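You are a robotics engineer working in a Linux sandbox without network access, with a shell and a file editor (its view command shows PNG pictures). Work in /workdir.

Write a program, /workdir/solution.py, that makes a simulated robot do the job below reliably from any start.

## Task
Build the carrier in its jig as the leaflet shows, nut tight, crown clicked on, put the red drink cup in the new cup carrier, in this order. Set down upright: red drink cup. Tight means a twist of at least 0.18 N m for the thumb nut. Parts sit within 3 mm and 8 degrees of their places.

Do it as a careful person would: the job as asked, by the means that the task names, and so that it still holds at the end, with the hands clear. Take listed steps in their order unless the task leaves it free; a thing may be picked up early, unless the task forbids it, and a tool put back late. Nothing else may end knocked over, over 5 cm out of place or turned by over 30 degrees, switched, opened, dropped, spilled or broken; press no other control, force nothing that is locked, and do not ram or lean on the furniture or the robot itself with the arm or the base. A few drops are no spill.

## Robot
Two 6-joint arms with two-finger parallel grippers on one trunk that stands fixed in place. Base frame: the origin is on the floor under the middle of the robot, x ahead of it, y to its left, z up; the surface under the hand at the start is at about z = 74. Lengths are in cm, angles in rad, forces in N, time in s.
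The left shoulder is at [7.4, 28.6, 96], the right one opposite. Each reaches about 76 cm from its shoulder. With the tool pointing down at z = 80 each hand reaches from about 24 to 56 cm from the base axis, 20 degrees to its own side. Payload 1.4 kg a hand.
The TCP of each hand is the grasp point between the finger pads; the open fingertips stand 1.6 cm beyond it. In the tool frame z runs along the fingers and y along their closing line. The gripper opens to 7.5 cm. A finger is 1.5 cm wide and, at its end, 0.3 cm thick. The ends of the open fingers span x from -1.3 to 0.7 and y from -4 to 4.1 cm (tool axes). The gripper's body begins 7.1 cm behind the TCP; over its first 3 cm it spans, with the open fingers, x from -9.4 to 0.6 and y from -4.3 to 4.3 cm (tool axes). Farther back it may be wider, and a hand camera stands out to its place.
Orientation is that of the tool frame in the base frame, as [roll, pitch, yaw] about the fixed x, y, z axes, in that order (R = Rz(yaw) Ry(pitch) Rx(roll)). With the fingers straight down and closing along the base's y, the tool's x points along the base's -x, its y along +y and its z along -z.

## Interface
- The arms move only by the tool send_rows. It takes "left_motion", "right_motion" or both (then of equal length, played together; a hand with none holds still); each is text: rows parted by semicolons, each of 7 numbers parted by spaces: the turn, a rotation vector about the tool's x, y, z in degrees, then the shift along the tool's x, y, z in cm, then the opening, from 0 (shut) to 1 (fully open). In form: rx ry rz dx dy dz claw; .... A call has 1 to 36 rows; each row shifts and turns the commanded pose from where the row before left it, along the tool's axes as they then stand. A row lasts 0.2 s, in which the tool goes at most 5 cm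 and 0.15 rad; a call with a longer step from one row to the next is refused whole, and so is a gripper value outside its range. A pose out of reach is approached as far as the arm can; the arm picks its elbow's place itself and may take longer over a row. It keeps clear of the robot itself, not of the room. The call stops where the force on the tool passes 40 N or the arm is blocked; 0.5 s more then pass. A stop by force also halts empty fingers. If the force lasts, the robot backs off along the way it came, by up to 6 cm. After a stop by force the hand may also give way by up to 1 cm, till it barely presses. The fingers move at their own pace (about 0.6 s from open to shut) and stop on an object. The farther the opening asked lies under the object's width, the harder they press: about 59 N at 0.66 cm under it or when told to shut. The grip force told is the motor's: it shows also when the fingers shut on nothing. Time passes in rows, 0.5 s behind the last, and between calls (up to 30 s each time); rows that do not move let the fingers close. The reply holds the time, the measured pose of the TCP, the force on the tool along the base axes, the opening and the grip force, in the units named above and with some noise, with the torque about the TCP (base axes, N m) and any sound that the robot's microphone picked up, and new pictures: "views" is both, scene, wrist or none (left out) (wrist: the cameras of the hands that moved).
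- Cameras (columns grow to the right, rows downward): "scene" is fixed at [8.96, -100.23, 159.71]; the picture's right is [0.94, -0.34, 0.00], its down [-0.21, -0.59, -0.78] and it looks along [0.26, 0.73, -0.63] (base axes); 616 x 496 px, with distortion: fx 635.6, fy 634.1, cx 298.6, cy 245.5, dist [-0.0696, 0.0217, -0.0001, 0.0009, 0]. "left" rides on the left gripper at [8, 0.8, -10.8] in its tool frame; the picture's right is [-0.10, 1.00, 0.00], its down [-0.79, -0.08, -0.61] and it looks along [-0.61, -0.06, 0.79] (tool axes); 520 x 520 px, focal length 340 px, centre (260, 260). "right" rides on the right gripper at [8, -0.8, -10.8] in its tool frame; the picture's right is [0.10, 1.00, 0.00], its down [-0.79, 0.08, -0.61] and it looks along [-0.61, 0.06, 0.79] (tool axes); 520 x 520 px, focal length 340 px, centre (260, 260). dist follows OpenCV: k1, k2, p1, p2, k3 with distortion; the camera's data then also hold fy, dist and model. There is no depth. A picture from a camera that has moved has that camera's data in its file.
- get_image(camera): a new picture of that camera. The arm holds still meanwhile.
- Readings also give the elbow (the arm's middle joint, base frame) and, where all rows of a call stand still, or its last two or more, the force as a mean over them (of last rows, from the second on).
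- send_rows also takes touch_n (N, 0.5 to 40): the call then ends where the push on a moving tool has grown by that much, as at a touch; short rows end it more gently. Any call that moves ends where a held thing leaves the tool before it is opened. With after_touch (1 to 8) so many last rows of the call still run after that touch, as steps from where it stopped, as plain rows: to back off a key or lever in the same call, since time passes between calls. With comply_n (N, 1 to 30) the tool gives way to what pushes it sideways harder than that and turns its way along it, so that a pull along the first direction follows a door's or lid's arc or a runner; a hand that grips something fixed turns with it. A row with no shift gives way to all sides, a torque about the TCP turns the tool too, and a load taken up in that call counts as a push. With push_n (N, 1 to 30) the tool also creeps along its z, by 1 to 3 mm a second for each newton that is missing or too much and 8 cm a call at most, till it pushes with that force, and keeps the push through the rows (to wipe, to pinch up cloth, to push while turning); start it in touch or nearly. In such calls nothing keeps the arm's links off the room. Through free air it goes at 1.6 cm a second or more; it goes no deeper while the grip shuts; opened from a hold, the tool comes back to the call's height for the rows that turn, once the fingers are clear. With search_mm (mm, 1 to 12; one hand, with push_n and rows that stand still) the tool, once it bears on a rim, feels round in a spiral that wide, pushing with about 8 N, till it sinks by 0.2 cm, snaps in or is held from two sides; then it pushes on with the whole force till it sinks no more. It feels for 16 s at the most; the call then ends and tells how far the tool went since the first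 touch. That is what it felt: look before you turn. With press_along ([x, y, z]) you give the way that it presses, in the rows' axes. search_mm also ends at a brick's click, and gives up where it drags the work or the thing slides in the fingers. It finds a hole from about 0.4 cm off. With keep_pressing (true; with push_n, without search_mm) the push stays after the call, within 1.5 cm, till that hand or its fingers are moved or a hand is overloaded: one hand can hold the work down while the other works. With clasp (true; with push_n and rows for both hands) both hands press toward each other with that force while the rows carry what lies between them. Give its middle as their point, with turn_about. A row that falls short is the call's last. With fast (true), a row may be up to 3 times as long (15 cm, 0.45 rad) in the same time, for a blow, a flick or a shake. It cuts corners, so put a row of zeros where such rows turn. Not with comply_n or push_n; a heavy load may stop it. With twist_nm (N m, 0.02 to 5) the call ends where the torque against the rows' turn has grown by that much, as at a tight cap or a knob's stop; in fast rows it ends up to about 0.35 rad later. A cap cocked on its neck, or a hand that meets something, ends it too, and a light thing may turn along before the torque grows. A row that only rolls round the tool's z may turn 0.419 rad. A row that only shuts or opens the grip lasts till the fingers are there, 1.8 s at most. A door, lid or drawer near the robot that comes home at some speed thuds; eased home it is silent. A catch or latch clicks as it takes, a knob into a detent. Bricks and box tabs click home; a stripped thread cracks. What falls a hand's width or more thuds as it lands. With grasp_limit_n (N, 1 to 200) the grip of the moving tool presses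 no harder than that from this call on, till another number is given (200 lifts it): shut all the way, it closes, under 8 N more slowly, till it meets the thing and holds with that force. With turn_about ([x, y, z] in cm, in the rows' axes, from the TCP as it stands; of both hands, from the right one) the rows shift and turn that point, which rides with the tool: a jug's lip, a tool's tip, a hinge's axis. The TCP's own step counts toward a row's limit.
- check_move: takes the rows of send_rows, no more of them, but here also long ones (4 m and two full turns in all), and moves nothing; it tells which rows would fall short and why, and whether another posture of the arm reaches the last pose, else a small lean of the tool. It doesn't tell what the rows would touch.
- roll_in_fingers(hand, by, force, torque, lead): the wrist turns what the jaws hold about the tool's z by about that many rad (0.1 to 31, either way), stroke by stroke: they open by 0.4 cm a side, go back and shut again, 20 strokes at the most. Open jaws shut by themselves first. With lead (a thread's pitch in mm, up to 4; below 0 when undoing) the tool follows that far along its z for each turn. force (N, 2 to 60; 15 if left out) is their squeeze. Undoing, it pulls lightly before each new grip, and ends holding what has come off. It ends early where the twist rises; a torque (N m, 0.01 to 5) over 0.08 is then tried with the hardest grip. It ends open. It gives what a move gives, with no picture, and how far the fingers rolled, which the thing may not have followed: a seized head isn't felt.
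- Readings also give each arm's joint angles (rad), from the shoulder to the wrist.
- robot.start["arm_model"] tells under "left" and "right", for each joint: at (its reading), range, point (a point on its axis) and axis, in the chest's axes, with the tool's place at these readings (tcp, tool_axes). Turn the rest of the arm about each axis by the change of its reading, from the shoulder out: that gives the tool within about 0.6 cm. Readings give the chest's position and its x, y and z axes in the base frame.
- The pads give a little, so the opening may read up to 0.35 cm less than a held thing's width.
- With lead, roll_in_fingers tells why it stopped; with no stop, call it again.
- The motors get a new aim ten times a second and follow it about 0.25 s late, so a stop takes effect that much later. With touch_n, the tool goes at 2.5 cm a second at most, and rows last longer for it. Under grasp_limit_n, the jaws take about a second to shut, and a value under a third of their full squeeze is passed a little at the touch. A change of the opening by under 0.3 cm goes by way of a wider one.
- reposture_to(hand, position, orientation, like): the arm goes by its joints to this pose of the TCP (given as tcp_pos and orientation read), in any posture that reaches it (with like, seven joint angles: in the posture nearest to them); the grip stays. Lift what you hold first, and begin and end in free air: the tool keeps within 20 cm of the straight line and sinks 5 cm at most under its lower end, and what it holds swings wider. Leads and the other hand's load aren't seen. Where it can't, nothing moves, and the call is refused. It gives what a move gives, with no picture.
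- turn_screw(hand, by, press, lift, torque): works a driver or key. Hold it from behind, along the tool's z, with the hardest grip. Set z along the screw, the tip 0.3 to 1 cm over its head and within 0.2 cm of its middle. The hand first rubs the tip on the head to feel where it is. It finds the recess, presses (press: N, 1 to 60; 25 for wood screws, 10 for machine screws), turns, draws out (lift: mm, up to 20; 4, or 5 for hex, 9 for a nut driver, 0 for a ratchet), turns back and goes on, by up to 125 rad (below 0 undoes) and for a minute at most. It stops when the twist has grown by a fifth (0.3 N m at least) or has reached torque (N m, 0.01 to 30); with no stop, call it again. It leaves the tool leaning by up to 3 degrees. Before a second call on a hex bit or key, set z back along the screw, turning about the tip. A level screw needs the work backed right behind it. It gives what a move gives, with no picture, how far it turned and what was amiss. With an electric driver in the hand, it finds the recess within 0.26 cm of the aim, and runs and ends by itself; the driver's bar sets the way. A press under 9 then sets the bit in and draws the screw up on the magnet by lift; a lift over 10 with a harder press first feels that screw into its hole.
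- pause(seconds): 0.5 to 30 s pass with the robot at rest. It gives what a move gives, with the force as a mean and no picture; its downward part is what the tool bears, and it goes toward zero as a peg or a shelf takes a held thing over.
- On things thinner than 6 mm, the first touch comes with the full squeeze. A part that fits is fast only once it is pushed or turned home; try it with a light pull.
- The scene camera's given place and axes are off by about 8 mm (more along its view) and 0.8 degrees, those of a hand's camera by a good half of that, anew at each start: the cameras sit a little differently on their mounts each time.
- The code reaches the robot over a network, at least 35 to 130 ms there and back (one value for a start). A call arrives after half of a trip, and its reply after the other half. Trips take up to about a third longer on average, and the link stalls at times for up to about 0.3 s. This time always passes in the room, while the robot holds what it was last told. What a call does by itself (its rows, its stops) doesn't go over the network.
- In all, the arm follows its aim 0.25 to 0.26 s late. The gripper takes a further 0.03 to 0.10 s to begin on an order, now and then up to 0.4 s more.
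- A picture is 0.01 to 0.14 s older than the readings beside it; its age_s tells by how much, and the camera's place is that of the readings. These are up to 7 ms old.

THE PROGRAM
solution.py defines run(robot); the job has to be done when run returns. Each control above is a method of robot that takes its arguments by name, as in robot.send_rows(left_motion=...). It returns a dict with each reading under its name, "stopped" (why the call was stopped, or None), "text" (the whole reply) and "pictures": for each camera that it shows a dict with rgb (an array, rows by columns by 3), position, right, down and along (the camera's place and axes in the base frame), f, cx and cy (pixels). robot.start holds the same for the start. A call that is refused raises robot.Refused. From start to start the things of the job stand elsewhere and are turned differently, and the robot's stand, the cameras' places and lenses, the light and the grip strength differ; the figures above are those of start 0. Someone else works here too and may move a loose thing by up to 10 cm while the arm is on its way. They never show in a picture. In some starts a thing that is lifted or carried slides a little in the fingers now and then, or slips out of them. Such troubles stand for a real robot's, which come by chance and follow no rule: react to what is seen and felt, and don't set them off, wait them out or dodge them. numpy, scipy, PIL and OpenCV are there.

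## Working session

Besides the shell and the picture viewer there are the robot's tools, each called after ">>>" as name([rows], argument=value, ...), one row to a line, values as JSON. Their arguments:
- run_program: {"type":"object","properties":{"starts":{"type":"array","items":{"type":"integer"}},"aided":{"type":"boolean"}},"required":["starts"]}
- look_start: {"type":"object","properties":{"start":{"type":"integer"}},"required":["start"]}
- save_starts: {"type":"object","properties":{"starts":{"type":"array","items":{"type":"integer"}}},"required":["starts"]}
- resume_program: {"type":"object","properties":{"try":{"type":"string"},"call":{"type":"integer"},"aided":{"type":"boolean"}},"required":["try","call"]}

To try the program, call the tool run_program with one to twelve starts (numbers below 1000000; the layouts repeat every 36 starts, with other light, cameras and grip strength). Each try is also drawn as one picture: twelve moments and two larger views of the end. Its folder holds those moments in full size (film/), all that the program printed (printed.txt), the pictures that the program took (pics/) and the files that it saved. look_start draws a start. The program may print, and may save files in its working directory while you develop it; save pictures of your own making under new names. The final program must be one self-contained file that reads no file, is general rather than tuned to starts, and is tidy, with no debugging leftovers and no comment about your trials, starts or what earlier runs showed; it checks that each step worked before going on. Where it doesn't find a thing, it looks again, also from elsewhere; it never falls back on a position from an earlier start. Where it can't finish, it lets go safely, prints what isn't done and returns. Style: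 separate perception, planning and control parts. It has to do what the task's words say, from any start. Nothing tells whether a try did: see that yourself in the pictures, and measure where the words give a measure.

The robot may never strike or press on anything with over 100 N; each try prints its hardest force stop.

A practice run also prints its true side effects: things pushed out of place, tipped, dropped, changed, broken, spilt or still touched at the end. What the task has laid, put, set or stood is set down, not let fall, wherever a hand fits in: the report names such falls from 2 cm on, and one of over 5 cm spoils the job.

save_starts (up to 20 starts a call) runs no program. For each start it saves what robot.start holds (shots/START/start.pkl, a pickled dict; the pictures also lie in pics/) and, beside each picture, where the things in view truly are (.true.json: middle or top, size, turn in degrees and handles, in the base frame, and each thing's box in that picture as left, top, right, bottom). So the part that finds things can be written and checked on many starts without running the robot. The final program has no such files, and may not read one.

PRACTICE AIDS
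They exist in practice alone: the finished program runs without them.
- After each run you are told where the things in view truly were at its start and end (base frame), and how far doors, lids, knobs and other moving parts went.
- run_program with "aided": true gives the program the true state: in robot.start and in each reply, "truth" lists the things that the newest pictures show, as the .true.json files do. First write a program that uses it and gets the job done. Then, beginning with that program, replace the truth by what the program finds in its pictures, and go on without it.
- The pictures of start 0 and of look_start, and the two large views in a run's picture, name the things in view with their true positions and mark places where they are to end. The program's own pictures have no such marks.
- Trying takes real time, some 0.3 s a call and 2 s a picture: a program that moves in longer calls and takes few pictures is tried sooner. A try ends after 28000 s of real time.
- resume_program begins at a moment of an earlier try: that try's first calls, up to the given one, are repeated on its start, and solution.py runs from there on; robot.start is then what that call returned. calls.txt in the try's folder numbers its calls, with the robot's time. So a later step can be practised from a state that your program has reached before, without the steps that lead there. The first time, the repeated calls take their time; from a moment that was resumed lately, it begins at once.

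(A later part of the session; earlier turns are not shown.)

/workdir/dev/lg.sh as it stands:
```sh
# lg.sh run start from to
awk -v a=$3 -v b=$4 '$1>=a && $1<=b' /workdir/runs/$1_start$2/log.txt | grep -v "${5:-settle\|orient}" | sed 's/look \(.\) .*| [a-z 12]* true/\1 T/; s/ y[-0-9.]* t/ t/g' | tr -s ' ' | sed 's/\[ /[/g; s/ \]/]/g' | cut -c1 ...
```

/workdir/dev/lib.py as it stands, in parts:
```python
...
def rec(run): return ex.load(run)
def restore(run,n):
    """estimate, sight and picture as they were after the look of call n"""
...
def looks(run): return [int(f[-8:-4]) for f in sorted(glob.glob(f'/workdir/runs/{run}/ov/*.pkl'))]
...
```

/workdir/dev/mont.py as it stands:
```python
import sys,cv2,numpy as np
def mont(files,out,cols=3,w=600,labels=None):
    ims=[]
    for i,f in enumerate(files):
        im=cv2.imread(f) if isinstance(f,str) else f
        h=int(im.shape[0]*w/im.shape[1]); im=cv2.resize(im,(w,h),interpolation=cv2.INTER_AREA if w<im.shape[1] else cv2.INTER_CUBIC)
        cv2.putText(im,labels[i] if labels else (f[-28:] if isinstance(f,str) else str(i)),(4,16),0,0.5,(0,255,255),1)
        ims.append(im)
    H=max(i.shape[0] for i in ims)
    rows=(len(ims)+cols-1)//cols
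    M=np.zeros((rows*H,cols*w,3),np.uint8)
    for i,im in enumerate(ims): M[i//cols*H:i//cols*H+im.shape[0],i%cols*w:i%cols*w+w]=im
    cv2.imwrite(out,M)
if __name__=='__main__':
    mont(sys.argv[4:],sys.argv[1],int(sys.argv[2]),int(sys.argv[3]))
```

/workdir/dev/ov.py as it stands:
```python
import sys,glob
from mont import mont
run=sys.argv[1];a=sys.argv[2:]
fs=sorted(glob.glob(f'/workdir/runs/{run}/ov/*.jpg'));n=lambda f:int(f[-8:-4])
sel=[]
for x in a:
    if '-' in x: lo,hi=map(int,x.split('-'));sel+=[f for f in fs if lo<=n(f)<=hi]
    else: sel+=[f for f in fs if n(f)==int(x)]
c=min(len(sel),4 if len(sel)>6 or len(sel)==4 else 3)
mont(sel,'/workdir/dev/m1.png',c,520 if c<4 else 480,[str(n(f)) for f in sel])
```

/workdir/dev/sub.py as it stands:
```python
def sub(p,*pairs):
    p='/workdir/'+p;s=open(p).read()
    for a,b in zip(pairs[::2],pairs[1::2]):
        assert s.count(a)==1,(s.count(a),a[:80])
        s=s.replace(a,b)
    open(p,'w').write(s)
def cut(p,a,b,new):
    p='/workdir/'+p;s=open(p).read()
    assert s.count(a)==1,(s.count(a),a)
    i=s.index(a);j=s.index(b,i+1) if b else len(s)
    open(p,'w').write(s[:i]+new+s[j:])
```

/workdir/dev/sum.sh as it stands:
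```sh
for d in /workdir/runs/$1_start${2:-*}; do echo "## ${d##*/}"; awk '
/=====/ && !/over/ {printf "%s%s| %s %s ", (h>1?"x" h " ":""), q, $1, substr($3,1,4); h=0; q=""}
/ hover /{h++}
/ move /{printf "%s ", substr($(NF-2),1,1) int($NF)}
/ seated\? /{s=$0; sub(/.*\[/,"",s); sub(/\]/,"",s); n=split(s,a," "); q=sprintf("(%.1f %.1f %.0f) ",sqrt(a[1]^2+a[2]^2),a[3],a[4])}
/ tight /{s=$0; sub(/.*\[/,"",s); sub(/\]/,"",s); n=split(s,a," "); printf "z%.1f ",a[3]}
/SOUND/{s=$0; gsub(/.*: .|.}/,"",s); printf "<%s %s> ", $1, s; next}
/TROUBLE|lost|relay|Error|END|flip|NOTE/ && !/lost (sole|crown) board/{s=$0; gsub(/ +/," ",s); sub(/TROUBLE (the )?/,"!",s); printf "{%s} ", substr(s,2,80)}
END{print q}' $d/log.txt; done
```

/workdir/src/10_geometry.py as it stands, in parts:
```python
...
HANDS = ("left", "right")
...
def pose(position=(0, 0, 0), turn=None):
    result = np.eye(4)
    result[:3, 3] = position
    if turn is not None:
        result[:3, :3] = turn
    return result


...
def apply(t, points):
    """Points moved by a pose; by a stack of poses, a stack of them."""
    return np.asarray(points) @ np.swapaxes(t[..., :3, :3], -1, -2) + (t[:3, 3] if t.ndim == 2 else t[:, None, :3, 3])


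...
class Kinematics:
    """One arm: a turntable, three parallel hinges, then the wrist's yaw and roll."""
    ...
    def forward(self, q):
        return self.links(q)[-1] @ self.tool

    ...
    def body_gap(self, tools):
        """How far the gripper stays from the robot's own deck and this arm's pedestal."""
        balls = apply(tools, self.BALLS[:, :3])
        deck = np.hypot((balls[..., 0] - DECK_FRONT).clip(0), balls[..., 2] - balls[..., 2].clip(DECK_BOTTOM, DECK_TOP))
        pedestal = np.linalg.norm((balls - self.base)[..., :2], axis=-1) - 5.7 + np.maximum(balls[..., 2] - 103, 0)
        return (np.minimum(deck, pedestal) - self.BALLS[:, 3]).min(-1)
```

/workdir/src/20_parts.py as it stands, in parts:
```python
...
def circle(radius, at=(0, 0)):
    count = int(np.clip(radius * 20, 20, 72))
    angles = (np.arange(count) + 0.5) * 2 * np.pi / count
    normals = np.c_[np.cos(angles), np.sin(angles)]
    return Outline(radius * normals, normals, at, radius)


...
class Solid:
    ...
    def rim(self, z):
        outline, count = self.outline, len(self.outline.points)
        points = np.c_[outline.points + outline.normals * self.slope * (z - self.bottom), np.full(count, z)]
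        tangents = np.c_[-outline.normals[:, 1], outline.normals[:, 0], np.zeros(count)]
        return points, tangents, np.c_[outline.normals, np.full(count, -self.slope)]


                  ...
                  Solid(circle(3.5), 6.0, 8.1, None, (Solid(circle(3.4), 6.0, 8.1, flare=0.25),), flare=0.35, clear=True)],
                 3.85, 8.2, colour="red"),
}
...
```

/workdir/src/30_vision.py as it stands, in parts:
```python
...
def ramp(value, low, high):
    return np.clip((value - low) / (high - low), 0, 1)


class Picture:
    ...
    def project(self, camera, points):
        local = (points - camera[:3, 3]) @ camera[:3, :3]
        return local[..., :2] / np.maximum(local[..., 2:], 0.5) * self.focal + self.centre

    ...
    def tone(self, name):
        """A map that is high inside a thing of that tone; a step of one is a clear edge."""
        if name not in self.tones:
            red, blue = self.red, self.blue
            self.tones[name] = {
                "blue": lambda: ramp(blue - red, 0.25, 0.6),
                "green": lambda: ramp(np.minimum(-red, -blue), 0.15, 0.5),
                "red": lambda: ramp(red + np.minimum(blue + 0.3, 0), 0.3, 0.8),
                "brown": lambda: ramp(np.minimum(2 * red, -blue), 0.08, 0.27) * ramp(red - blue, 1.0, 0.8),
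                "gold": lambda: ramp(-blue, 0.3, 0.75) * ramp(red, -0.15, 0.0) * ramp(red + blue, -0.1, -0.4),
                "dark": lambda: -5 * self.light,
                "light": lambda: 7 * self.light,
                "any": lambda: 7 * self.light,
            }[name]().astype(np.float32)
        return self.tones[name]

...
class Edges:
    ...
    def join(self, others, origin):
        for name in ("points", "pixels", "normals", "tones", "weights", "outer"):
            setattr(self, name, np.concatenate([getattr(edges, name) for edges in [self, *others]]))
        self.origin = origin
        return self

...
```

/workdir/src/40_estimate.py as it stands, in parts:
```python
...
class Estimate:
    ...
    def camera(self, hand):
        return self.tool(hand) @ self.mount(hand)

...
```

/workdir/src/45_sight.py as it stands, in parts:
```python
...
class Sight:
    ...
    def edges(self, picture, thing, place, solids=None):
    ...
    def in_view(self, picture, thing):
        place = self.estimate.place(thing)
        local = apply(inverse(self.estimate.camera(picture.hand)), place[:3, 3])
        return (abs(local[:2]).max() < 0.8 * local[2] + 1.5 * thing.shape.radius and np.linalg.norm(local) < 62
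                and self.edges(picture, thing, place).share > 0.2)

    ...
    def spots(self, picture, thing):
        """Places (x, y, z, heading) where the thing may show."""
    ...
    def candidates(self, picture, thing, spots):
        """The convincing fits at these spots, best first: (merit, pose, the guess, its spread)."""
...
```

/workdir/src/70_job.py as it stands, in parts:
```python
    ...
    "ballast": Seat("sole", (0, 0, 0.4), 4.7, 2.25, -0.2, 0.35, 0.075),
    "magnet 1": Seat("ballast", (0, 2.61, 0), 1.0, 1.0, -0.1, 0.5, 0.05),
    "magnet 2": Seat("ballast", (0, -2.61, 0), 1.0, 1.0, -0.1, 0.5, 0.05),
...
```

```bash
cd /workdir/dev; cat ex.py | head -40; ls ../shots | wc -l; cat > t_cup2.py <<'EOF'
from lib import *
for run in sorted(glob.glob('/workdir/runs/0[12][0-9]_*')):
    run=run.split('/')[-1]
    if run[:3] not in('017','020','021','022'): continue
    try: ns=looks(run)[:14]
    except: continue
    out=[];bg=[]
    for n in ns:
        try: E,S,pic,d=restore(run,n)
        except Exception as e: continue
        tr=[x for x in d.get('truth',[]) if 'cup' in x['name']]
        v=pic.red+np.minimum(pic.blue+.3,0)
        bg.append(np.percentile(v[pic.free>0],90))
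        if not tr: continue
        cam=E.camera(pic.hand);c=np.array(tr[0]['centre'])-[0,0,1]
        u=pic.project(cam,c);r=2.5*340/np.linalg.norm(c-cam[:3,3])
        m=np.zeros_like(pic.free);cv2.circle(m,tuple(int(x) for x in u),int(r),1,-1);m&=pic.free
        if m.sum()>0.8*np.pi*r*r: out.append(np.r_[np.percentile(v[m>0],[10,30,50,80]),np.median(pic.blue[m>0]),np.median(pic.light[m>0])])
    print(run,len(out),np.median(out,0) if out else '', 'bg',np.round(max(bg),2) if bg else '')
EOF
python3 t_cup2.py
```

```text
import numpy as np,pickle,cv2,sys
from kin0 import *
np.set_printoptions(precision=2,suppress=True,linewidth=170)
def Rof(o): return Rot.from_euler('xyz',o).as_matrix()
class Rec:
    def __init__(s,robot):
        s.r=robot;s.start=robot.start;s.f=open('rec.pkl','wb');s.save('start',{},robot.start);s.last=robot.start;s.Refused=robot.Refused
    def save(s,n,k,r):
        d=dict(r); d['pictures']={c:{**{a:b for a,b in p.items() if a!='rgb'},'png':cv2.imencode('.png',p['rgb'])[1]} for c,p in r.get('pictures',{}).items()}
        pickle.dump((n,k,d),s.f);s.f.flush()
    def __getattr__(s,n):
        def f(**k):
            r=getattr(s.r,n)(**k);s.save(n,k,r)
            if n not in('check_move','get_image'): s.last=r
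            return r
        return f
def load(run):
    out=[];f=open(f'/workdir/runs/{run}/rec.pkl','rb')
    while True:
        try: n,k,d=pickle.load(f)
        except EOFError: break
        for p in d['pictures'].values(): p['rgb']=cv2.imdecode(p.pop('png'),1)
        out.append((n,k,d))
    return out
class Arm:
    def __init__(s,robot,h):
        s.r=robot;s.h=h;s.p=np.array(robot.start[h+'_tcp_pos']);s.R=Rof(robot.start[h+'_orientation']);s.g=1
        s.k=Kin(robot.start,h); s.q=s.k.q0.copy()
        s.cam=np.array([8,.8 if h=='left' else -.8,-10.8])
    def ok(s,p,R):
        q,e=s.k.ik(np.array(p,float),R,s.q)
        return e<.02 and q[2]>.35 and (q>s.k.lim[:,0]+.03).all() and (q<s.k.lim[:,1]-.03).all()
    def move(s,p,R=None,views='wrist',step=3,g=None,wait=1,**k):
        p=np.array(p,float); R=s.R if R is None else R
        if g is not None: s.g=g
        rv=logm(s.R.T@R)
        n=int(max(np.linalg.norm(p-s.p)/step,np.linalg.norm(rv)/0.12))+1
        for i in range(1,n+1):
            if not s.ok(s.p+(p-s.p)*i/n,s.R@rotm(rv*i/n)): print('UNREACH',p,i,n); return None
        rows=[];Rc=s.R
36
017_start0 3 [ 0.04  0.13  0.17  0.52 -0.04  4.41] bg 0.16
017_start1 4 [ 0.05  0.37  0.41  0.63 -0.06  4.11] bg 0.17
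017_start11 1 [ 0.02  0.04  0.09  0.53 -0.04  4.29] bg 0.14
017_start5 3 [ 0.04  0.07  0.12  0.44 -0.03  4.14] bg 0.15
020_start18 2 [ 0.01  0.12  0.32  0.71 -0.01  4.11] bg 0.05
020_start30 4 [ 0.05  0.26  0.56  0.63 -0.1   3.99] bg 0.05
021_start18 2 [0.13 0.22 0.3  0.7  0.03 4.17] bg 0.14
021_start26 4 [ 0.07  0.11  0.15  0.19 -0.01  4.19] bg 0.16
021_start3 2 [ 0.43  0.52  0.59  0.73 -0.1   3.98] bg 0.14
021_start30 4 [ 0.05  0.11  0.42  0.63 -0.08  4.08] bg 0.15
022_start10 2 [ 0.03  0.06  0.1   0.34 -0.03  4.29] bg 0.15
022_start18 2 [0.08 0.19 0.29 0.74 0.03 4.17] bg 0.13
022_start25 3 [ 0.06  0.1   0.21  0.69 -0.03  4.25] bg 0.17
022_start26 5 [ 0.08  0.11  0.16  0.21 -0.01  4.18] bg 0.16
022_start3 2 [ 0.35  0.51  0.58  0.7  -0.09  3.98] bg 0.14
022_start31 2 [ 0.02  0.45  0.51  0.79 -0.08  3.96] bg 0.14
022_start33 4 [ 0.05  0.08  0.16  0.44 -0.04  4.43] bg 0.16
022_start4 4 [0.03 0.06 0.1  0.31 0.01 4.21] bg 0.16
```

```bash
cd /workdir/dev; python3 - <<'EOF'
from sub import *
sub('src/30_vision.py','''                "brown": lambda''','''                "drink": lambda: ramp(red + np.minimum(blue + 0.25, 0), 0.12, 0.42),
                "brown": lambda''')
sub('src/20_parts.py','3.85, 8.2, colour="red")','3.85, 8.2, colour="drink")')
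EOF
cat > t_cup3.py <<'EOF'
from lib import *
import copy
for run in sorted(glob.glob('/workdir/runs/0[12][0-9]_*')):
    run=run.split('/')[-1]
    if run[:3] not in('017','021','022'): continue
    ns=looks(run)[:14]
    if run=='022_start26': ns+=[775,777,781,783]
    out=''
    for n in ns:
        try: E,S,pic,d=restore(run,n)
        except Exception as e: continue
        tr=[x for x in d.get('truth',[]) if 'cup' in x['name']]
        t=E['cup'];t.pose=None;t.last=None
        vis=False
        if tr:
            c=np.array(tr[0]['centre']);P=pose(c-[0,0,4.1]);cam=E.camera(pic.hand)
            vis=S.edges(pic,t,P).share>0.6 and np.linalg.norm(c-cam[:3,3])<55
        f=S.candidates(pic,t,S.spots(pic,t))
        if f: out+=f" {n}:{f[0][0]:.2f}"+(f"/{np.linalg.norm(f[0][1][:2,3]-c[:2]):.1f}" if tr else '/FALSE')
        elif vis: out+=f" {n}:MISS"
    print(run,out)
EOF
python3 t_cup3.py
```

```text
017_start0  18:0.96/0.2 20:1.03/0.2
017_start1  16:0.97/0.5 18:1.00/0.3 20:0.99/0.5
017_start11  20:0.99/2.2
017_start5  18:1.02/1.2 20:1.01/1.0
021_start18  18:0.95/0.8 20:1.00/1.0
021_start26  22:1.04/0.2 26:1.05/0.2 28:1.03/0.1
021_start3  7:1.05/0.8 18:1.06/0.3
021_start30  7:1.07/0.2 16:1.01/0.8 18:1.06/1.0 20:0.95/0.9
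022_start10  20:1.02/1.0 22:1.04/1.0
022_start18  18:0.96/0.8 20:0.99/1.0
022_start25  18:1.02/0.3 20:1.05/0.4
022_start26  20:0.98/0.2 22:1.00/0.5 26:1.04/0.3 28:1.03/0.3 777:1.04/0.2 781:1.04/0.5 783:1.03/0.3
022_start3  7:1.03/0.8 18:1.08/0.3
022_start31  18:1.03/0.5 20:1.01/0.4
022_start33  14:1.05/0.7 18:1.07/0.4 20:1.09/0.4
022_start4  18:0.96/0.5 20:1.00/0.3 22:1.00/0.1
```

```bash
cd /workdir/dev; cat > t_col.py <<'EOF'
from lib import *
raw={'blue':lambda p:p.blue-p.red,'green':lambda p:np.minimum(-p.red,-p.blue),'red':lambda p:p.red+np.minimum(p.blue+.3,0),'brown':lambda p:np.minimum(2*p.red,-p.blue),'gold':lambda p:-p.blue}
print('gates: jig .46 sole .194 magnet .6 washer .36 nut .57 ; (share passing, median raw)')
for run in sorted(glob.glob('/workdir/runs/0[12][0-9]_*')):
    run=run.split('/')[-1]
    if run[:3] not in('017','021','022'): continue
    res={}
    for n in looks(run)[:12]:
        try: E,S,pic,d=restore(run,n)
        except Exception as e: continue
        for name in ('jig','sole','magnet 1','washer','nut'):
            t=E[name]
            if t.pose is None or t.misses or not S.in_view(pic,t) or S.edges(pic,t,t.pose).share<.8: continue
            cam=E.camera(pic.hand);m=np.zeros_like(pic.free)
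            for so in t.shape.solids:
                r=pic.project(cam,apply(t.pose,np.vstack([so.rim(z)[0] for z in(so.bottom,so.top)])))
                cv2.fillConvexPoly(m,cv2.convexHull(np.round(r).astype(np.int32)),1)
            m=(m&pic.free)>0
            res.setdefault(name,[]).append(((pic.tone(t.shape.colour)[m]>.6).mean(),np.median(raw[t.shape.colour](pic)[m])))
    print(run.ljust(12),' | '.join(f"{k[:3]} {np.min(v,0)[0]:.2f} {np.median(v,0)[1]:.2f}" for k,v in res.items()))
EOF
python3 t_col.py
```

```text
gates: jig .46 sole .194 magnet .6 washer .36 nut .57 ; (share passing, median raw)
017_start0   jig 0.86 0.67 | was 0.94 0.54 | mag 0.65 0.88 | sol 0.90 0.35
017_start1   jig 0.86 0.70 | was 0.90 0.53 | mag 0.64 0.86 | sol 0.91 0.33
017_start11  jig 0.83 0.68 | sol 0.88 0.36 | was 0.93 0.55 | mag 0.63 0.87
017_start5   jig 0.83 0.70 | was 0.94 0.55 | mag 0.62 0.85 | sol 0.89 0.35
021_start18  jig 0.87 0.72 | sol 0.88 0.36 | mag 0.65 0.82 | was 0.95 0.55 | nut 0.66 0.93
021_start26  jig 0.86 0.72 | sol 0.88 0.36 | mag 0.64 0.90 | was 0.93 0.55
021_start3   jig 0.85 0.70 | was 0.91 0.52 | mag 0.65 0.90 | sol 0.93 0.36
021_start30  jig 0.86 0.73 | was 0.88 0.53 | nut 0.56 0.69 | mag 0.66 0.93 | sol 0.89 0.35
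022_start10  jig 0.84 0.70 | mag 0.62 0.89 | was 0.91 0.55 | sol 0.90 0.34
022_start18  jig 0.87 0.72 | sol 0.87 0.36 | mag 0.61 0.84 | was 0.94 0.55 | nut 0.65 0.92
022_start25  jig 0.81 0.71 | was 0.92 0.54 | mag 0.60 0.92 | sol 0.89 0.34
022_start26  jig 0.86 0.72 | sol 0.88 0.36 | mag 0.65 0.92 | was 0.93 0.56
022_start3   jig 0.84 0.70 | was 0.90 0.52 | mag 0.65 0.88 | sol 0.93 0.36
022_start31  jig 0.86 0.76 | was 0.89 0.54 | mag 0.64 0.92 | sol 0.86 0.36
022_start33  jig 0.81 0.73 | mag 0.62 0.90 | was 0.89 0.53 | sol 0.94 0.35
022_start4   jig 0.84 0.73 | mag 0.61 0.87 | was 0.90 0.51 | sol 0.88 0.32
```

```bash
cd /workdir; bash dev/sum.sh 022 | grep -v "^## 022_start26" | cut -c1-1500 | grep -v "nowhere to be seen} {819"
```

```text
## 022_start10
| 22 sole l8 x2 (0.5 0.0 0) | 63 ball l3 (0.5 0.5 1) | 108 magn r2 (0.1 0.5 0) | 141 magn r3 x2 (1.1 -1.1 1) | 191 shel l3 (1.3 -0.3 0) | 236 wash r3 (0.6 0.6 0) | 269 nut r3 (0.2 6.8 1) | 306 tigh z-0.5 | 547 crow r19 (0.6 1.5 0) | 586 clic <590 snap> (0.2 0.3 0) | 594 cup r8 {627 END clock 1032 real 1608} (2.9 1.9 0) 
## 022_start18
| 20 sole l28 {151 !sole does not go in} r13 x12 (0.4 0.1 0) | 210 ball l28 x2 (0.5 0.9 1) | 270 magn {270 flip right 89.98 167.98 [39.59 -9.2 75.98]} {285 !magnet 1 is not as it was} {292 flip left 90.0 12.0 [35.6 9.2 75.97]} {294 !magnet 1 is not as it was} r18 (0.4 0.7 1) | 339 magn r13 {404 !magnet 2 sits badly in the fingers} r3 x6 (1.1 0.5 1) | 494 shel l23 x2 (0.4 0.6 0) | 559 wash r13 (0.6 -0.1 0) | 597 nut {597 flip left 179.99 102.01 [36.23 4.46 76.42]} {627 flip right 91.22 13.22 [35.56 -9.37 76.11]} r13 (0.6 6.9 1) | 692 tigh z-0.3 | 953 crow r19 {955 lost crown} {955 !crown is not as it was} l19 {974 lost crown} {974 !crown is not as it was} l20 {982 !crown does not show under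 the hand} l20 {001 !fingers missed the crown} r22 (0.4 2.0 0) | 1048 clic <1052 snap> (0.1 0.7 0) | 1056 cup r11 {090 END clock 1840 real 2624} (2.4 2.1 0) 
## 022_start25
| 20 sole l8 (0.9 0.3 0) | 53 ball r3 (1.0 0.6 0) | 88 magn l3 x2 (0.4 0.4 0) | 134 magn l13 (1.4 -1.2 2) | 171 shel l8 (0.9 0.0 0) | 210 wash r8 (0.3 0.8 0) | 243 nut r8 (0.4 6.7 0) | 275 tigh z-0.5 | 530 crow r19 (0.6 1.2 0) | 574 clic <577 snap> (0.1 0.2 0) | 582 cup r11 {627 END clock 1086 real 1673} (1.5 1.7 2) 
## 022_start3
| 20 sole l3 (0.9 0.5 0) | 53 ball l3 {58 lost ballast} {58 !ballast is not as it was} l3 {73 lost magnet 1} (0.8 0.4 1) | 100 magn l2 x4 (0.2 0.7 1) | 188 magn l27 {366 !magnet 2 does not go in} l3 x11 (1.4 -1.3 1) | 420 shel l3 (1.1 0.6 0) | 459 wash l3 (0.9 2.6 1) | 492 nut l7 (0.5 7.3 1) | 540 tigh {559 !left hand out of reach, approached as far as the arm can} (0.1 6.3 0) | 561 tigh {589 !left hand out of reach, approached as far as the arm can} (0.5 5.2 0) | 591 tigh {627 !left hand out of reach, approached as far as the arm can} (0.6 3.6 0) | 629 tigh {651 !left hand out of reach, approached as far as the arm can} (0.5 2.4 0) | 653 tigh z-0.8 | 795 crow r19 {813 !stopped in row 12 (right hand): the held thing left the tool; the commanded} r19 x2 (0.3 1.4 0) | 861 clic <865 snap> (0.0 0.4 0) | 870 cup r8 {906 END clock 1414 real 2226} (1.8 2.8 0) 
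## 022_start31
| 20 sole l23 x2 (0.1 0.5 0) | 72 ball l17 (1.0 -0.1 1) | 124 magn r28 {147 !magnet 1 sits badly in the fingers} r28 x4 (0.3 0.7 1) | 255 magn l23 {261 !magnet 2 is not as it was} l23 x2 (1.5 1.5 1) | 303 shel l28 (0.6 0.3 0) | 349 wash l28 (0.5 1.0 0) | 386 nut l23 (2.1 8.0 1) | 419 tigh z-0.8 | 715 crow r20 <760 snap> x2 (0.2 0.5 0) | 763 clic {772 !stopped in row 6 (left hand): the arm was blocked (hand on something outsid} (0.2 0.2 0) | 774 clic (0.2 0.3 0) | 787 cup r33 {826 END clock 1412 real 2197} (2.9 2.4 2) 
## 022_start33
| 20 sole l28 x2 (0.0 0.3 0) | 73 ball l8 {96 lost magnet 2} {112 lost magnet 2} x2 (0.4 0.1 0) | 131 magn l13 {133 lost magnet 2} x4 (1.0 0.7 1) | 212 magn l3 (0.5 0.7 1) | 254 shel l18 (0.8 0.2 0) | 289 wash l13 (1.0 1.4 0) | 321 nut l23 (0.9 7.3 1) | 359 tigh z0.1 | 609 crow l19 (0.4 1.7 1) | 659 clic <662 snap> (0.4 -0.2 0) | 667 cup {667 relay right [40.1 12. 74. ] 1.17 None} {685 !stopped in row 9 (right hand): the held thing left the tool; the commanded } {691 relay right [40.11 12. 74. ] 1.17 None} l11 {733 !cup is not as it was} l11 {765 !cup has slipped} l11 {792 !cup is not as it was} l8 {831 END clock 1372 real 2213} (1.4 -5.2 2) 
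## 022_start4
| 22 sole l13 (0.4 0.2 0) | 66 ball l8 (0.6 0.3 0) | 116 magn l13 x4 (1.3 1.6 1) | 212 magn l3 {278 !left hand out of reach, approached as far as the arm can} l3 x5 (0.7 1.2 1) | 344 shel l8 x2 (1.0 0.1 0) | 396 wash r23 (1.4 1.1 0) | 439 nut l13 (0.4 6.9 0) | 477 tigh z0.1 | 723 crow r19 x2 (1.3 -0.5 0) | 786 clic <790 snap> (0.2 0.4 1) | 795 cup r19 {839 END clock 1376 real 2046} (1.4 -2.4 1) 
```

```bash
cd /workdir; bash dev/lg.sh 022 3 540 580; grep -n "out of reach" runs/022_start3/calls.txt | head -3 | cut -c1-400
```

```text
 540 l T [0.1 0.1 6.1] t0 est [0.06 0.07 6.08] t0.5
 540 seated? nut [0.1 0.5 7.32] 0.68 0.0
 540 ===== tighten clock 784 real 1162
 540 stroke left -0.67 0.0 100.0
 542 l T [0.1 0.1 6.1] t0 est [0.07 0.06 6.03] t0.4
 544 l T [0.1 0.1 6.1] t0 est [0.08 0.05 6.03] t0.6
 547 stroke [0.16 0.13 6.77] 2.58 [-3.4 2.2 0.9]
 548 twist 0.0
 551 l T [0. -0.1 6.1] t0 est [0.07 -0.05 6.01] t0.6
 552 stroke [0.09 0. 6.54] 2.62 [3.7 -3.3 0.3]
 553 twist -0.02
 556 l T [0.1 0. 6.1] t0 est [0.11 0.02 5.98] t0.4
 557 stroke [0.13 -0.09 6.26] 2.58 [2.9 -2.6 0.]
 558 twist -0.02
 559 TROUBLE left hand out of reach, approached as far as the arm can
 561 seated? nut [0.09 -0.09 6.26] 0.38 0.0
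 561 seated? nut [0.09 -0.09 6.26] 0.38 0.0
 561 ===== tighten clock 833 real 1236
 561 stroke left -0.67 0.0 100.0
 564 l T [0.1 0.1 6.] t0 est [0.09 0.04 5.97] t0.5
 566 l T [0.1 0.1 6.] t0 est [0.09 0.06 5.95] t0.5
 569 stroke [0.07 -0.29 5.99] 2.48 [-1.5 -0.7 3.7]
 570 twist -0.01
 573 l T [0.1 0. 6.] t0 est [0.08 0.04 5.92] t0.6
 574 stroke [0.02 -0.46 5.7] 2.55 [4.4 -3.6 -0.7]
 575 twist -0.02
 578 l T [0.1 0. 6.] t0 est [0.07 0.07 5.9] t0.4
```

```bash
cd /workdir/dev; cat > t_oor.py <<'EOF'
from lib import *
for run in sys.argv[1:]:
    L=rec(run);K={h:Kinematics(L[0][2],h) for h in HANDS}
    for i,(n,k,d) in enumerate(L):
        key=[a for a in d if 'out of reach' in a]
        if key or d.get('stopped'):
            h='left' if 'left_motion' in k else 'right'
            q=np.array(d[h+'_joint angles'])[Kinematics.JOINTS]
            print(run,i,n,len(k.get(h+'_motion','').split(';')),'q',q,'tcp',np.array(d[h+'_tcp_pos']),'gap',round(float(K[h].body_gap(K[h].forward(q))),2),'F',d[h+'_force'])
            print('   ',key and (key[0],d[key[0]]),d.get('stopped'))
EOF
python3 t_oor.py 022_start3 022_start4 022_start31 | cut -c1-420
```

```text
022_start3 559 send_rows 1 q [ 0.71  0.82  1.35  0.97  1.57 -0.74] tcp [39.41  5.   81.17] gap 16.44 F [-1.1, 1.0, 0.3]
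    ('left hand out of reach, approached as far as the arm can', "row 1 (row 1: the arm can't take that pose from this posture; short by 0.0 cm and 0.052 rad)") None
022_start3 589 send_rows 1 q [ 0.71  0.82  1.35  0.97  1.57 -0.73] tcp [39.41  4.92 81.2 ] gap 16.42 F [-1.6, 0.7, 0.0]
    ('left hand out of reach, approached as far as the arm can', "row 1 (row 1: the arm can't take that pose from this posture; short by 0.0 cm and 0.052 rad)") None
022_start3 627 send_rows 1 q [ 0.72  0.82  1.35  0.96  1.58 -0.73] tcp [39.44  4.84 81.04] gap 16.38 F [-0.6, 0.7, -0.4]
    ('left hand out of reach, approached as far as the arm can', "row 1 (row 1: the arm can't take that pose from this posture; short by 0.0 cm and 0.052 rad)") None
022_start3 651 send_rows 1 q [ 0.72  0.82  1.35  0.96  1.58 -0.73] tcp [39.44  4.81 80.92] gap 16.4 F [-0.4, 1.1, 0.2]
    ('left hand out of reach, approached as far as the arm can', "row 1 (row 1: the arm can't take that pose from this posture; short by 0.0 cm and 0.052 rad)") None
022_start3 813 send_rows 19 q [0.28 0.74 1.4  0.79 1.27 0.47] tcp [ 46.9  -11.36  84.08] gap 21.0 F [0.0, -0.8, -1.0]
    [] stopped in row 12 (right hand): the held thing left the tool; the commanded pose is now the measured one
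022_start4 278 send_rows 1 q [0.38 1.11 0.9  1.18 1.58 1.47] tcp [49.76  7.85 78.77] gap 27.95 F [-2.2, 1.1, 0.0]
    ('left hand out of reach, approached as far as the arm can', "row 1 (row 1: the arm can't take that pose from this posture; short by 0.0 cm and 0.052 rad)") None
022_start31 772 send_rows 6 q [0.47 1.1  0.78 0.93 1.56 0.04] tcp [54.29  5.23 82.15] gap 26.17 F [0.7, -1.3, 6.0]
    [] stopped in row 6 (left hand): the arm was blocked (hand on something outside); the commanded pose is now the measured one
```

```bash
cd /workdir/dev; cat > t_x.py <<'EOF'
from lib import *
for run,a,b in (('022_start33',678,692),('022_start3',808,816)):
    L=rec(run)
    for i in range(a,b):
        n,k,d=L[i];h='left' if 'left_motion' in k or k.get('hand')=='left' else 'right'
        tr=[x for x in d.get('truth',[]) if ('cup' if '33' in run else 'carrier crown') in x['name']]
        print(i,n,len(k.get(h+'_motion','').split(';')),round(d['clock'],1),h[0],np.array(d[h+'_tcp_pos']),d[h+'_width'],d[h+'_grip_force'],d[h+'_force'],d.get('heard'),tr and (tr[0]['centre'],tr[0]['tilt']) if d['pictures'] else '')
print(rec('022_start33')[685][2]['text'][:900])
EOF
python3 t_x.py; cat ../runs/022_start33/printed.txt | head; grep -l "left the tool" ../runs/*/log.txt
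```

```text
678 send_rows 3 1126.4 r [ 45.89 -22.91  83.83] 3.0 0.1 [0.0, -0.4, 0.8] None 
679 send_rows 8 1128.6 r [ 45.83 -22.88  82.02] 3.0 0.0 [0.1, 0.0, 1.6] None 
680 send_rows 1 1129.3 r [ 45.82 -22.88  82.01] 3.0 0.0 [0.5, -0.1, 2.0] None ([48.1, -26.2, 78.1], 0)
681 send_rows 1 1130.5 r [ 45.88 -22.85  81.99] 0.42 55.4 [0.2, -0.1, 3.9] None 
682 send_rows 1 1131.3 r [ 45.88 -22.85  81.99] 0.42 54.5 [-0.3, -1.0, 5.1] None ([48.2, -26.0, 78.2], 3)
683 send_rows 7 1133.5 r [ 45.44 -22.98  83.48] 0.42 54.7 [-0.4, 0.1, -3.8] None 
684 send_rows 1 1134.2 r [ 45.45 -22.97  83.5 ] 0.42 55.2 [0.4, -0.7, -4.2] None ([47.6, -26.1, 79.5], 3)
685 send_rows 36 1136.7 r [ 45.9  -20.51  85.77] 0.0 41.9 [1.9, 0.2, 0.2] None 
686 send_rows 1 1137.5 r [ 45.88 -20.65  85.76] 0.0 41.9 [2.7, 1.1, 0.9] None 
687 send_rows 1 1138.5 r [ 45.87 -20.65  85.75] 1.2 0.0 [0.2, 0.4, -0.2] None 
688 send_rows 11 1141.2 r [ 45.74 -20.74  91.88] 1.2 0.0 [1.0, 0.0, -2.4] None 
689 reposture_to 1 1142.0 r [ 45.7  -20.76  91.83] 1.2 0.0 [0.9, 0.3, 0.3] None 
690 send_rows 7 1144.0 r [ 47.12 -22.97  94.09] 7.5 0.1 [-5.6, -1.6, -1.6] None 
691 send_rows 1 1144.7 r [ 47.1  -22.95  94.13] 7.5 0.0 [-6.2, -0.6, -1.3] None ([50.1, -27.8, 78.1], 0)
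808 send_rows 1 1251.1 r [ 48.08 -25.98  78.47] 2.58 0.1 [-0.7, 0.2, 1.1] None ([50.2, -22.5, 76.7], 10)
809 send_rows 1 1252.3 r [ 48.07 -25.95  78.46] 0.92 60.5 [-0.8, -0.7, 3.5] None 
810 send_rows 1 1253.1 r [ 48.07 -25.94  78.45] 0.92 59.9 [-0.3, -1.2, 2.8] None ([50.3, -22.5, 76.7], 12)
811 send_rows 7 1255.2 r [ 47.88 -25.92  80.19] 0.92 60.1 [-0.2, -0.3, -3.3] None 
812 send_rows 1 1256.0 r [ 47.89 -25.92  80.2 ] 0.92 60.1 [-0.7, -0.4, -2.2] None ([50.1, -22.5, 78.2], 12)
813 send_rows 19 1258.9 r [ 46.9  -11.36  84.08] 0.0 46.5 [0.0, -0.8, -1.0] None 
814 send_rows 1 1259.7 r [ 46.91 -11.4   84.07] 0.0 45.5 [0.4, 0.5, -0.5] None 
815 send_rows 1 1260.6 r [ 46.92 -11.41  84.08] 1.19 0.0 [1.3, 0.6, 0.6] None 
clock: 1136.7
left_tcp_pos: [22.97, 44.96, 100.83]
left_orientation: [3.112, 0.14, -2.531]
left_force: [0.5, 0.2, 0.3]
left_torque: [0.0, 0.01, 0.01]
left_width: 7.5
left_grip_force: 0.1
left_joint angles: [-0.695, -0.133, 0.0, 1.822, 1.311, 1.588, -0.082]
left_elbow: [4.89, 29.0, 122.2]
right_tcp_pos: [45.9, -20.51, 85.77]
right_orientation: [-3.005, 0.117, -2.537]
right_force: [1.9, 0.2, 0.2]
right_torque: [0.02, -0.02, 0.03]
right_width: 0.0
right_grip_force: 41.9
right_joint angles: [0.304, 0.621, 0.0, 1.491, 0.878, 1.667, -0.298]
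right_elbow: [22.6, -24.81, 117.49]
right joints allow a turn about the tool's z of: [2.443, -1.745]
chest position: [0.03, 0.0, 96.0]
chest axes: [[1.0, 0.0, 0.0], [0.0, 1.0, 0.0], [0.0, 0.0, 1.0]]
stopped in row 9 (right hand): the held thing left the tool; the commanded pose is now the measured one
../runs/010_start0/log.txt
../runs/013_start1/log.txt
../runs/022_start3/log.txt
../runs/022_start33/log.txt
```

```bash
cd /workdir/dev; python3 ov.py 022_start33 684 691 712-735 | head; grep -n "left the tool" ../runs/010_start0/log.txt ../runs/013_start1/log.txt | cut -c1-150;  bash lg.sh 022 33 684 800 | grep -v creep | cut -c1-100 | awk 'NR%2==0' | head -50
```

```text
../runs/010_start0/log.txt:64:  77 STOPPED left stopped in row 5 (left hand): the held thing left the tool; the commanded pose is now the measured one
../runs/013_start1/log.txt:135: 402 STOPPED left stopped in row 16 (left hand): the held thing left the tool; the commanded pose is now the measured o
../runs/013_start1/log.txt:144: 414 STOPPED left stopped in row 17 (left hand): the held thing left the tool; the commanded pose is now the measured o
../runs/013_start1/log.txt:149: 420 STOPPED left stopped in row 17 (left hand): the held thing left the tool; the commanded pose is now the measured o
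../runs/013_start1/log.txt:154: 426 STOPPED left stopped in row 17 (left hand): the held thing left the tool; the commanded pose is now the measured o
../runs/013_start1/log.txt:159: 432 STOPPED left stopped in row 15 (left hand): the held thing left the tool; the commanded pose is now the measured o
../runs/013_start1/log.txt:164: 438 STOPPED left stopped in row 16 (left hand): the held thing left the tool; the commanded pose is now the measured o
 685 TROUBLE stopped in row 9 (right hand): the held thing left the tool; the commanded pose is now 
 691 seated? cup [225.26 -368.91 -73.34] 0.22 0.0
 691 relay right [40.11 12. 74.] 1.17 None
 695 r T [-4.4 -42.8 4.1] t0 est [-4.71 -42.86 3.55] t0.2
 703 r T [-4.4 -42.8 4.1] t0 est [-4.73 -42.85 3.55] t0.2
 704 gripped 0.5 [-2.1 -0.7 3.8]
 707 r T [-4.7 -42.4 5.4] t3 est [-5.07 -42.54 5.29] t2.5
 717 r T [-14.2 -2.8 4.1] t0 est [-14.82 -2.92 4.09] t0.5
 717 seated? cup [-97.15 -113.5 -69.09] 0.56 0.0
 717 move cup left 0.56 11.3
 721 l T [-14.2 -2.8 4.1] t0 est [-14.46 -2.67 4.07] t0.2
 725 l T [-14.2 -2.8 4.1] t0 est [-14.43 -2.65 4.07] t0.2
 732 l T [-14.2 -2.8 4.1] t0 est [-14.41 -2.65 4.06] t0.2
 733 TROUBLE the cup is not as it was
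 735 seated? cup [-92.28 -107.9 -74.7] 0.66 0.0
 737 l T [-14.2 -2.8 4.1] t0 est [-14.19 -2.67 3.61] t0.5
 741 l T [-14.2 -2.8 4.1] t0 est [-14.17 -2.68 3.59] t0.6
 758 l T [-14.2 -2.8 4.1] t0 est [-14.14 -2.93 3.36] t1.1
 759 gripped 0.46 [0.2 0.9 3.6]
 762 l T [-14.1 -2.7 6.] t5 est [-14.66 -2.65 5.03] t0.7
 764 l T [-14.1 -2.7 6.1] t5 est [-14.61 -2.67 5.08] t0.7
 765 TROUBLE the cup has slipped
 778 l T [-13.9 -2.6 4.1] t0 est [-13.91 -2.59 3.45] t0.3
 778 seated? cup [-90.38 -107.14 -75.85] 0.19 0.0
 780 l T [-13.9 -2.6 4.1] t0 est [-13.9 -2.6 3.45] t0.4
 784 l T [-13.9 -2.6 4.1] t0 est [-13.9 -2.62 3.48] t0.4
 792 l T [-13.9 -2.6 4.1] t0 est [-13.9 -2.62 3.48] t0.4
 796 l T [-13.9 -2.6 4.1] t0 est [-13.98 -2.47 3.52] t0.3
 796 seated? cup [-90.91 -107.35 -75.05] 0.24 0.0
 798 l T [-13.9 -2.6 4.1] t0 est [-13.98 -2.51 3.59] t0.3
```

View /workdir/dev/m1.png

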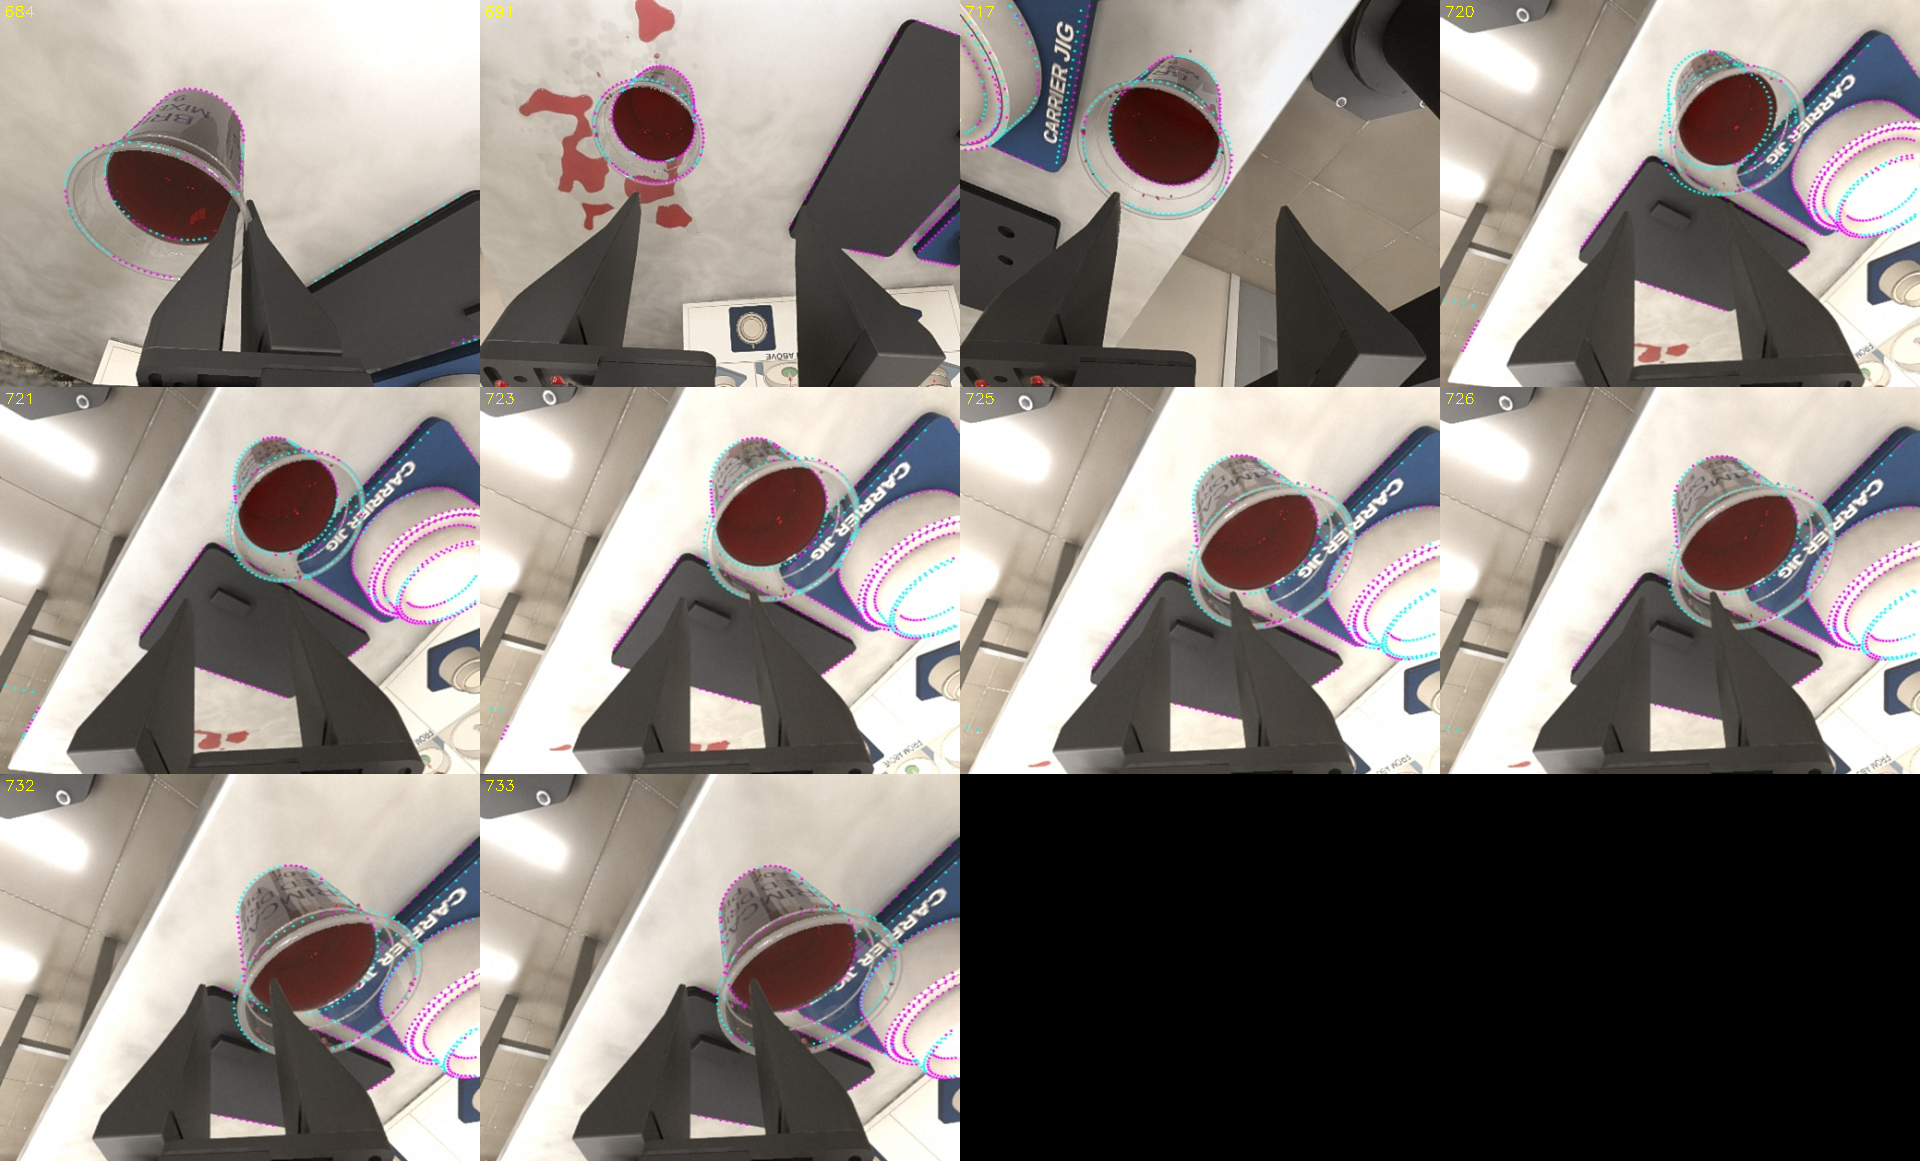

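```bash
cd /workdir; for s in 3 4 18 31 33; do echo "## $s"; awk '/===== over/{printf "\n%s%s: ", $4, ($5~/^[12]$/?$5:"")} / hover /{s=$0; sub(/^[^[]*\[/,"",s); sub(/\].*/,"",s); split(s,a," "); printf "| h%.1f,%.1f ",a[1],a[2]} / pressed /{s=$0; sub(/^[^[]*\[/,"",s); sub(/\].*/,"",s); split(s,a," "); printf "(%.1f,%.1f z%.1f) ",a[1],a[2],a[3]}' runs/022_start$s/log.txt | grep -E "magnet|sole" | cut -c1-420; done
```

```text
## 3
sole: | h-1.5,0.6 (-0.9,0.5 z0.7) 
magnet1: | h0.1,0.1 (1.6,-0.3 z9.2) | h-2.1,0.5 (-2.2,0.5 z9.2) | h-1.6,-0.8 (-0.6,-1.1 z8.7) | h0.9,-0.3 (0.5,0.2 z1.6) (0.6,0.2 z1.5) 
magnet2: | h-0.6,0.2 (0.3,-0.3 z6.9) | h-0.6,-0.4 (0.2,-0.4 z7.4) | h0.4,-0.5 (-0.1,-0.5 z7.6) | h0.7,0.8 (1.8,1.2 z9.5) | h-1.7,0.2 (-0.2,0.9 z7.5) | h1.3,-0.1 (3.1,-1.3 z9.9) | h0.1,0.3 (0.6,0.1 z7.7) | h-0.3,-1.5 (-0.3,0.4 z7.9) | h1.5,0.8 (0.4,0.7 z9.2) | h-2.2,1.1 (-1.8,1.1 z10.6) 
magnet2: | h-1.0,0.8 (0.5,-0.4 z0.4) (0.2,-0.5 z0.3) 
## 4
sole: | h-0.2,-0.1 (-0.7,0.5 z0.1) 
magnet1: | h2.1,-1.4 (1.5,-0.5 z9.7) | h1.1,-1.8 (1.7,-1.4 z9.8) | h0.2,-1.4 (0.7,-1.9 z10.1) | h-0.8,0.5 (0.2,0.4 z5.1) (0.2,0.4 z5.2) 
magnet2: | h0.9,0.5 (0.8,-0.5 z15.5) | h-0.6,0.1 (1.5,0.5 z15.5) | h-0.1,-0.7 (-1.2,-2.5 z5.7) (-1.2,-2.5 z5.7) 
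magnet2: | h-0.2,0.2 (0.7,0.7 z10.5) | h1.0,0.5 (0.7,-0.6 z5.3) (0.5,-0.7 z1.5) 
## 18
sole: | h1.1,0.1 (4.1,1.3 z3.4) | h-1.6,1.1 (0.6,-2.6 z3.4) | h0.9,-0.5 (2.6,-1.2 z3.5) | h1.7,1.3 (4.4,-0.4 z3.5) | h-0.9,-1.1 (0.6,-3.8 z3.3) | h2.8,-1.0 (2.5,-0.8 z3.5) | h0.1,2.3 (1.1,1.5 z3.7) | h-0.7,-3.3 (-0.0,-4.2 z3.5) | h2.4,2.0 (4.5,0.6 z3.5) | h-4.2,1.6 (-3.6,1.2 z3.2) 
sole: | h0.6,-0.7 (2.5,0.2 z3.4) | h-1.1,0.0 (0.4,-0.0 z0.3) 
magnet1: | h-0.9,-0.8 (0.9,0.2 z5.0) (0.9,0.2 z5.0) 
magnet2: | h1.1,-0.1 (0.7,-0.0 z8.1) | h-0.2,-0.7 (0.6,-0.2 z8.1) | h-0.9,-0.8 (0.5,-0.5 z8.6) 
magnet2: | h-0.7,0.4 (0.6,1.9 z9.3) | h-1.0,-0.3 (-1.5,-0.4 z9.2) | h-1.0,-0.4 (-1.0,-0.0 z3.1) (0.0,0.4 z3.1) 
## 31
sole: | h1.8,-0.6 (2.9,-1.5 z3.2) | h0.4,0.0 (-0.2,-0.0 z0.2) 
magnet1: 
magnet1: | h3.6,2.7 (5.1,2.0 z10.6) | h-2.1,-1.2 (-0.1,0.1 z6.1) | h3.7,1.4 (3.5,1.2 z10.8) | h-2.5,-1.4 (-0.2,-0.6 z5.6) (0.1,-0.1 z5.3) 
magnet2: | h0.5,0.2 (3.3,-1.2 z10.9) | h-0.8,1.0 (-0.3,0.2 z5.3) (-0.5,0.8 z5.4) 
## 33
sole: | h0.0,0.7 (-0.6,1.0 z2.3) | h-0.5,-0.2 (-0.3,0.1 z0.1) 
magnet1: | h-0.1,0.4 (3.3,-0.6 z9.9) | h-2.4,0.9 (-1.9,1.1 z9.9) | h1.1,-2.0 (2.8,-2.4 z9.9) | h0.8,0.3 (-0.0,0.7 z5.0) (-0.1,0.7 z5.0) 
magnet2: | h-0.4,0.0 (0.4,-0.0 z3.0) (0.3,-0.1 z2.5) 
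```

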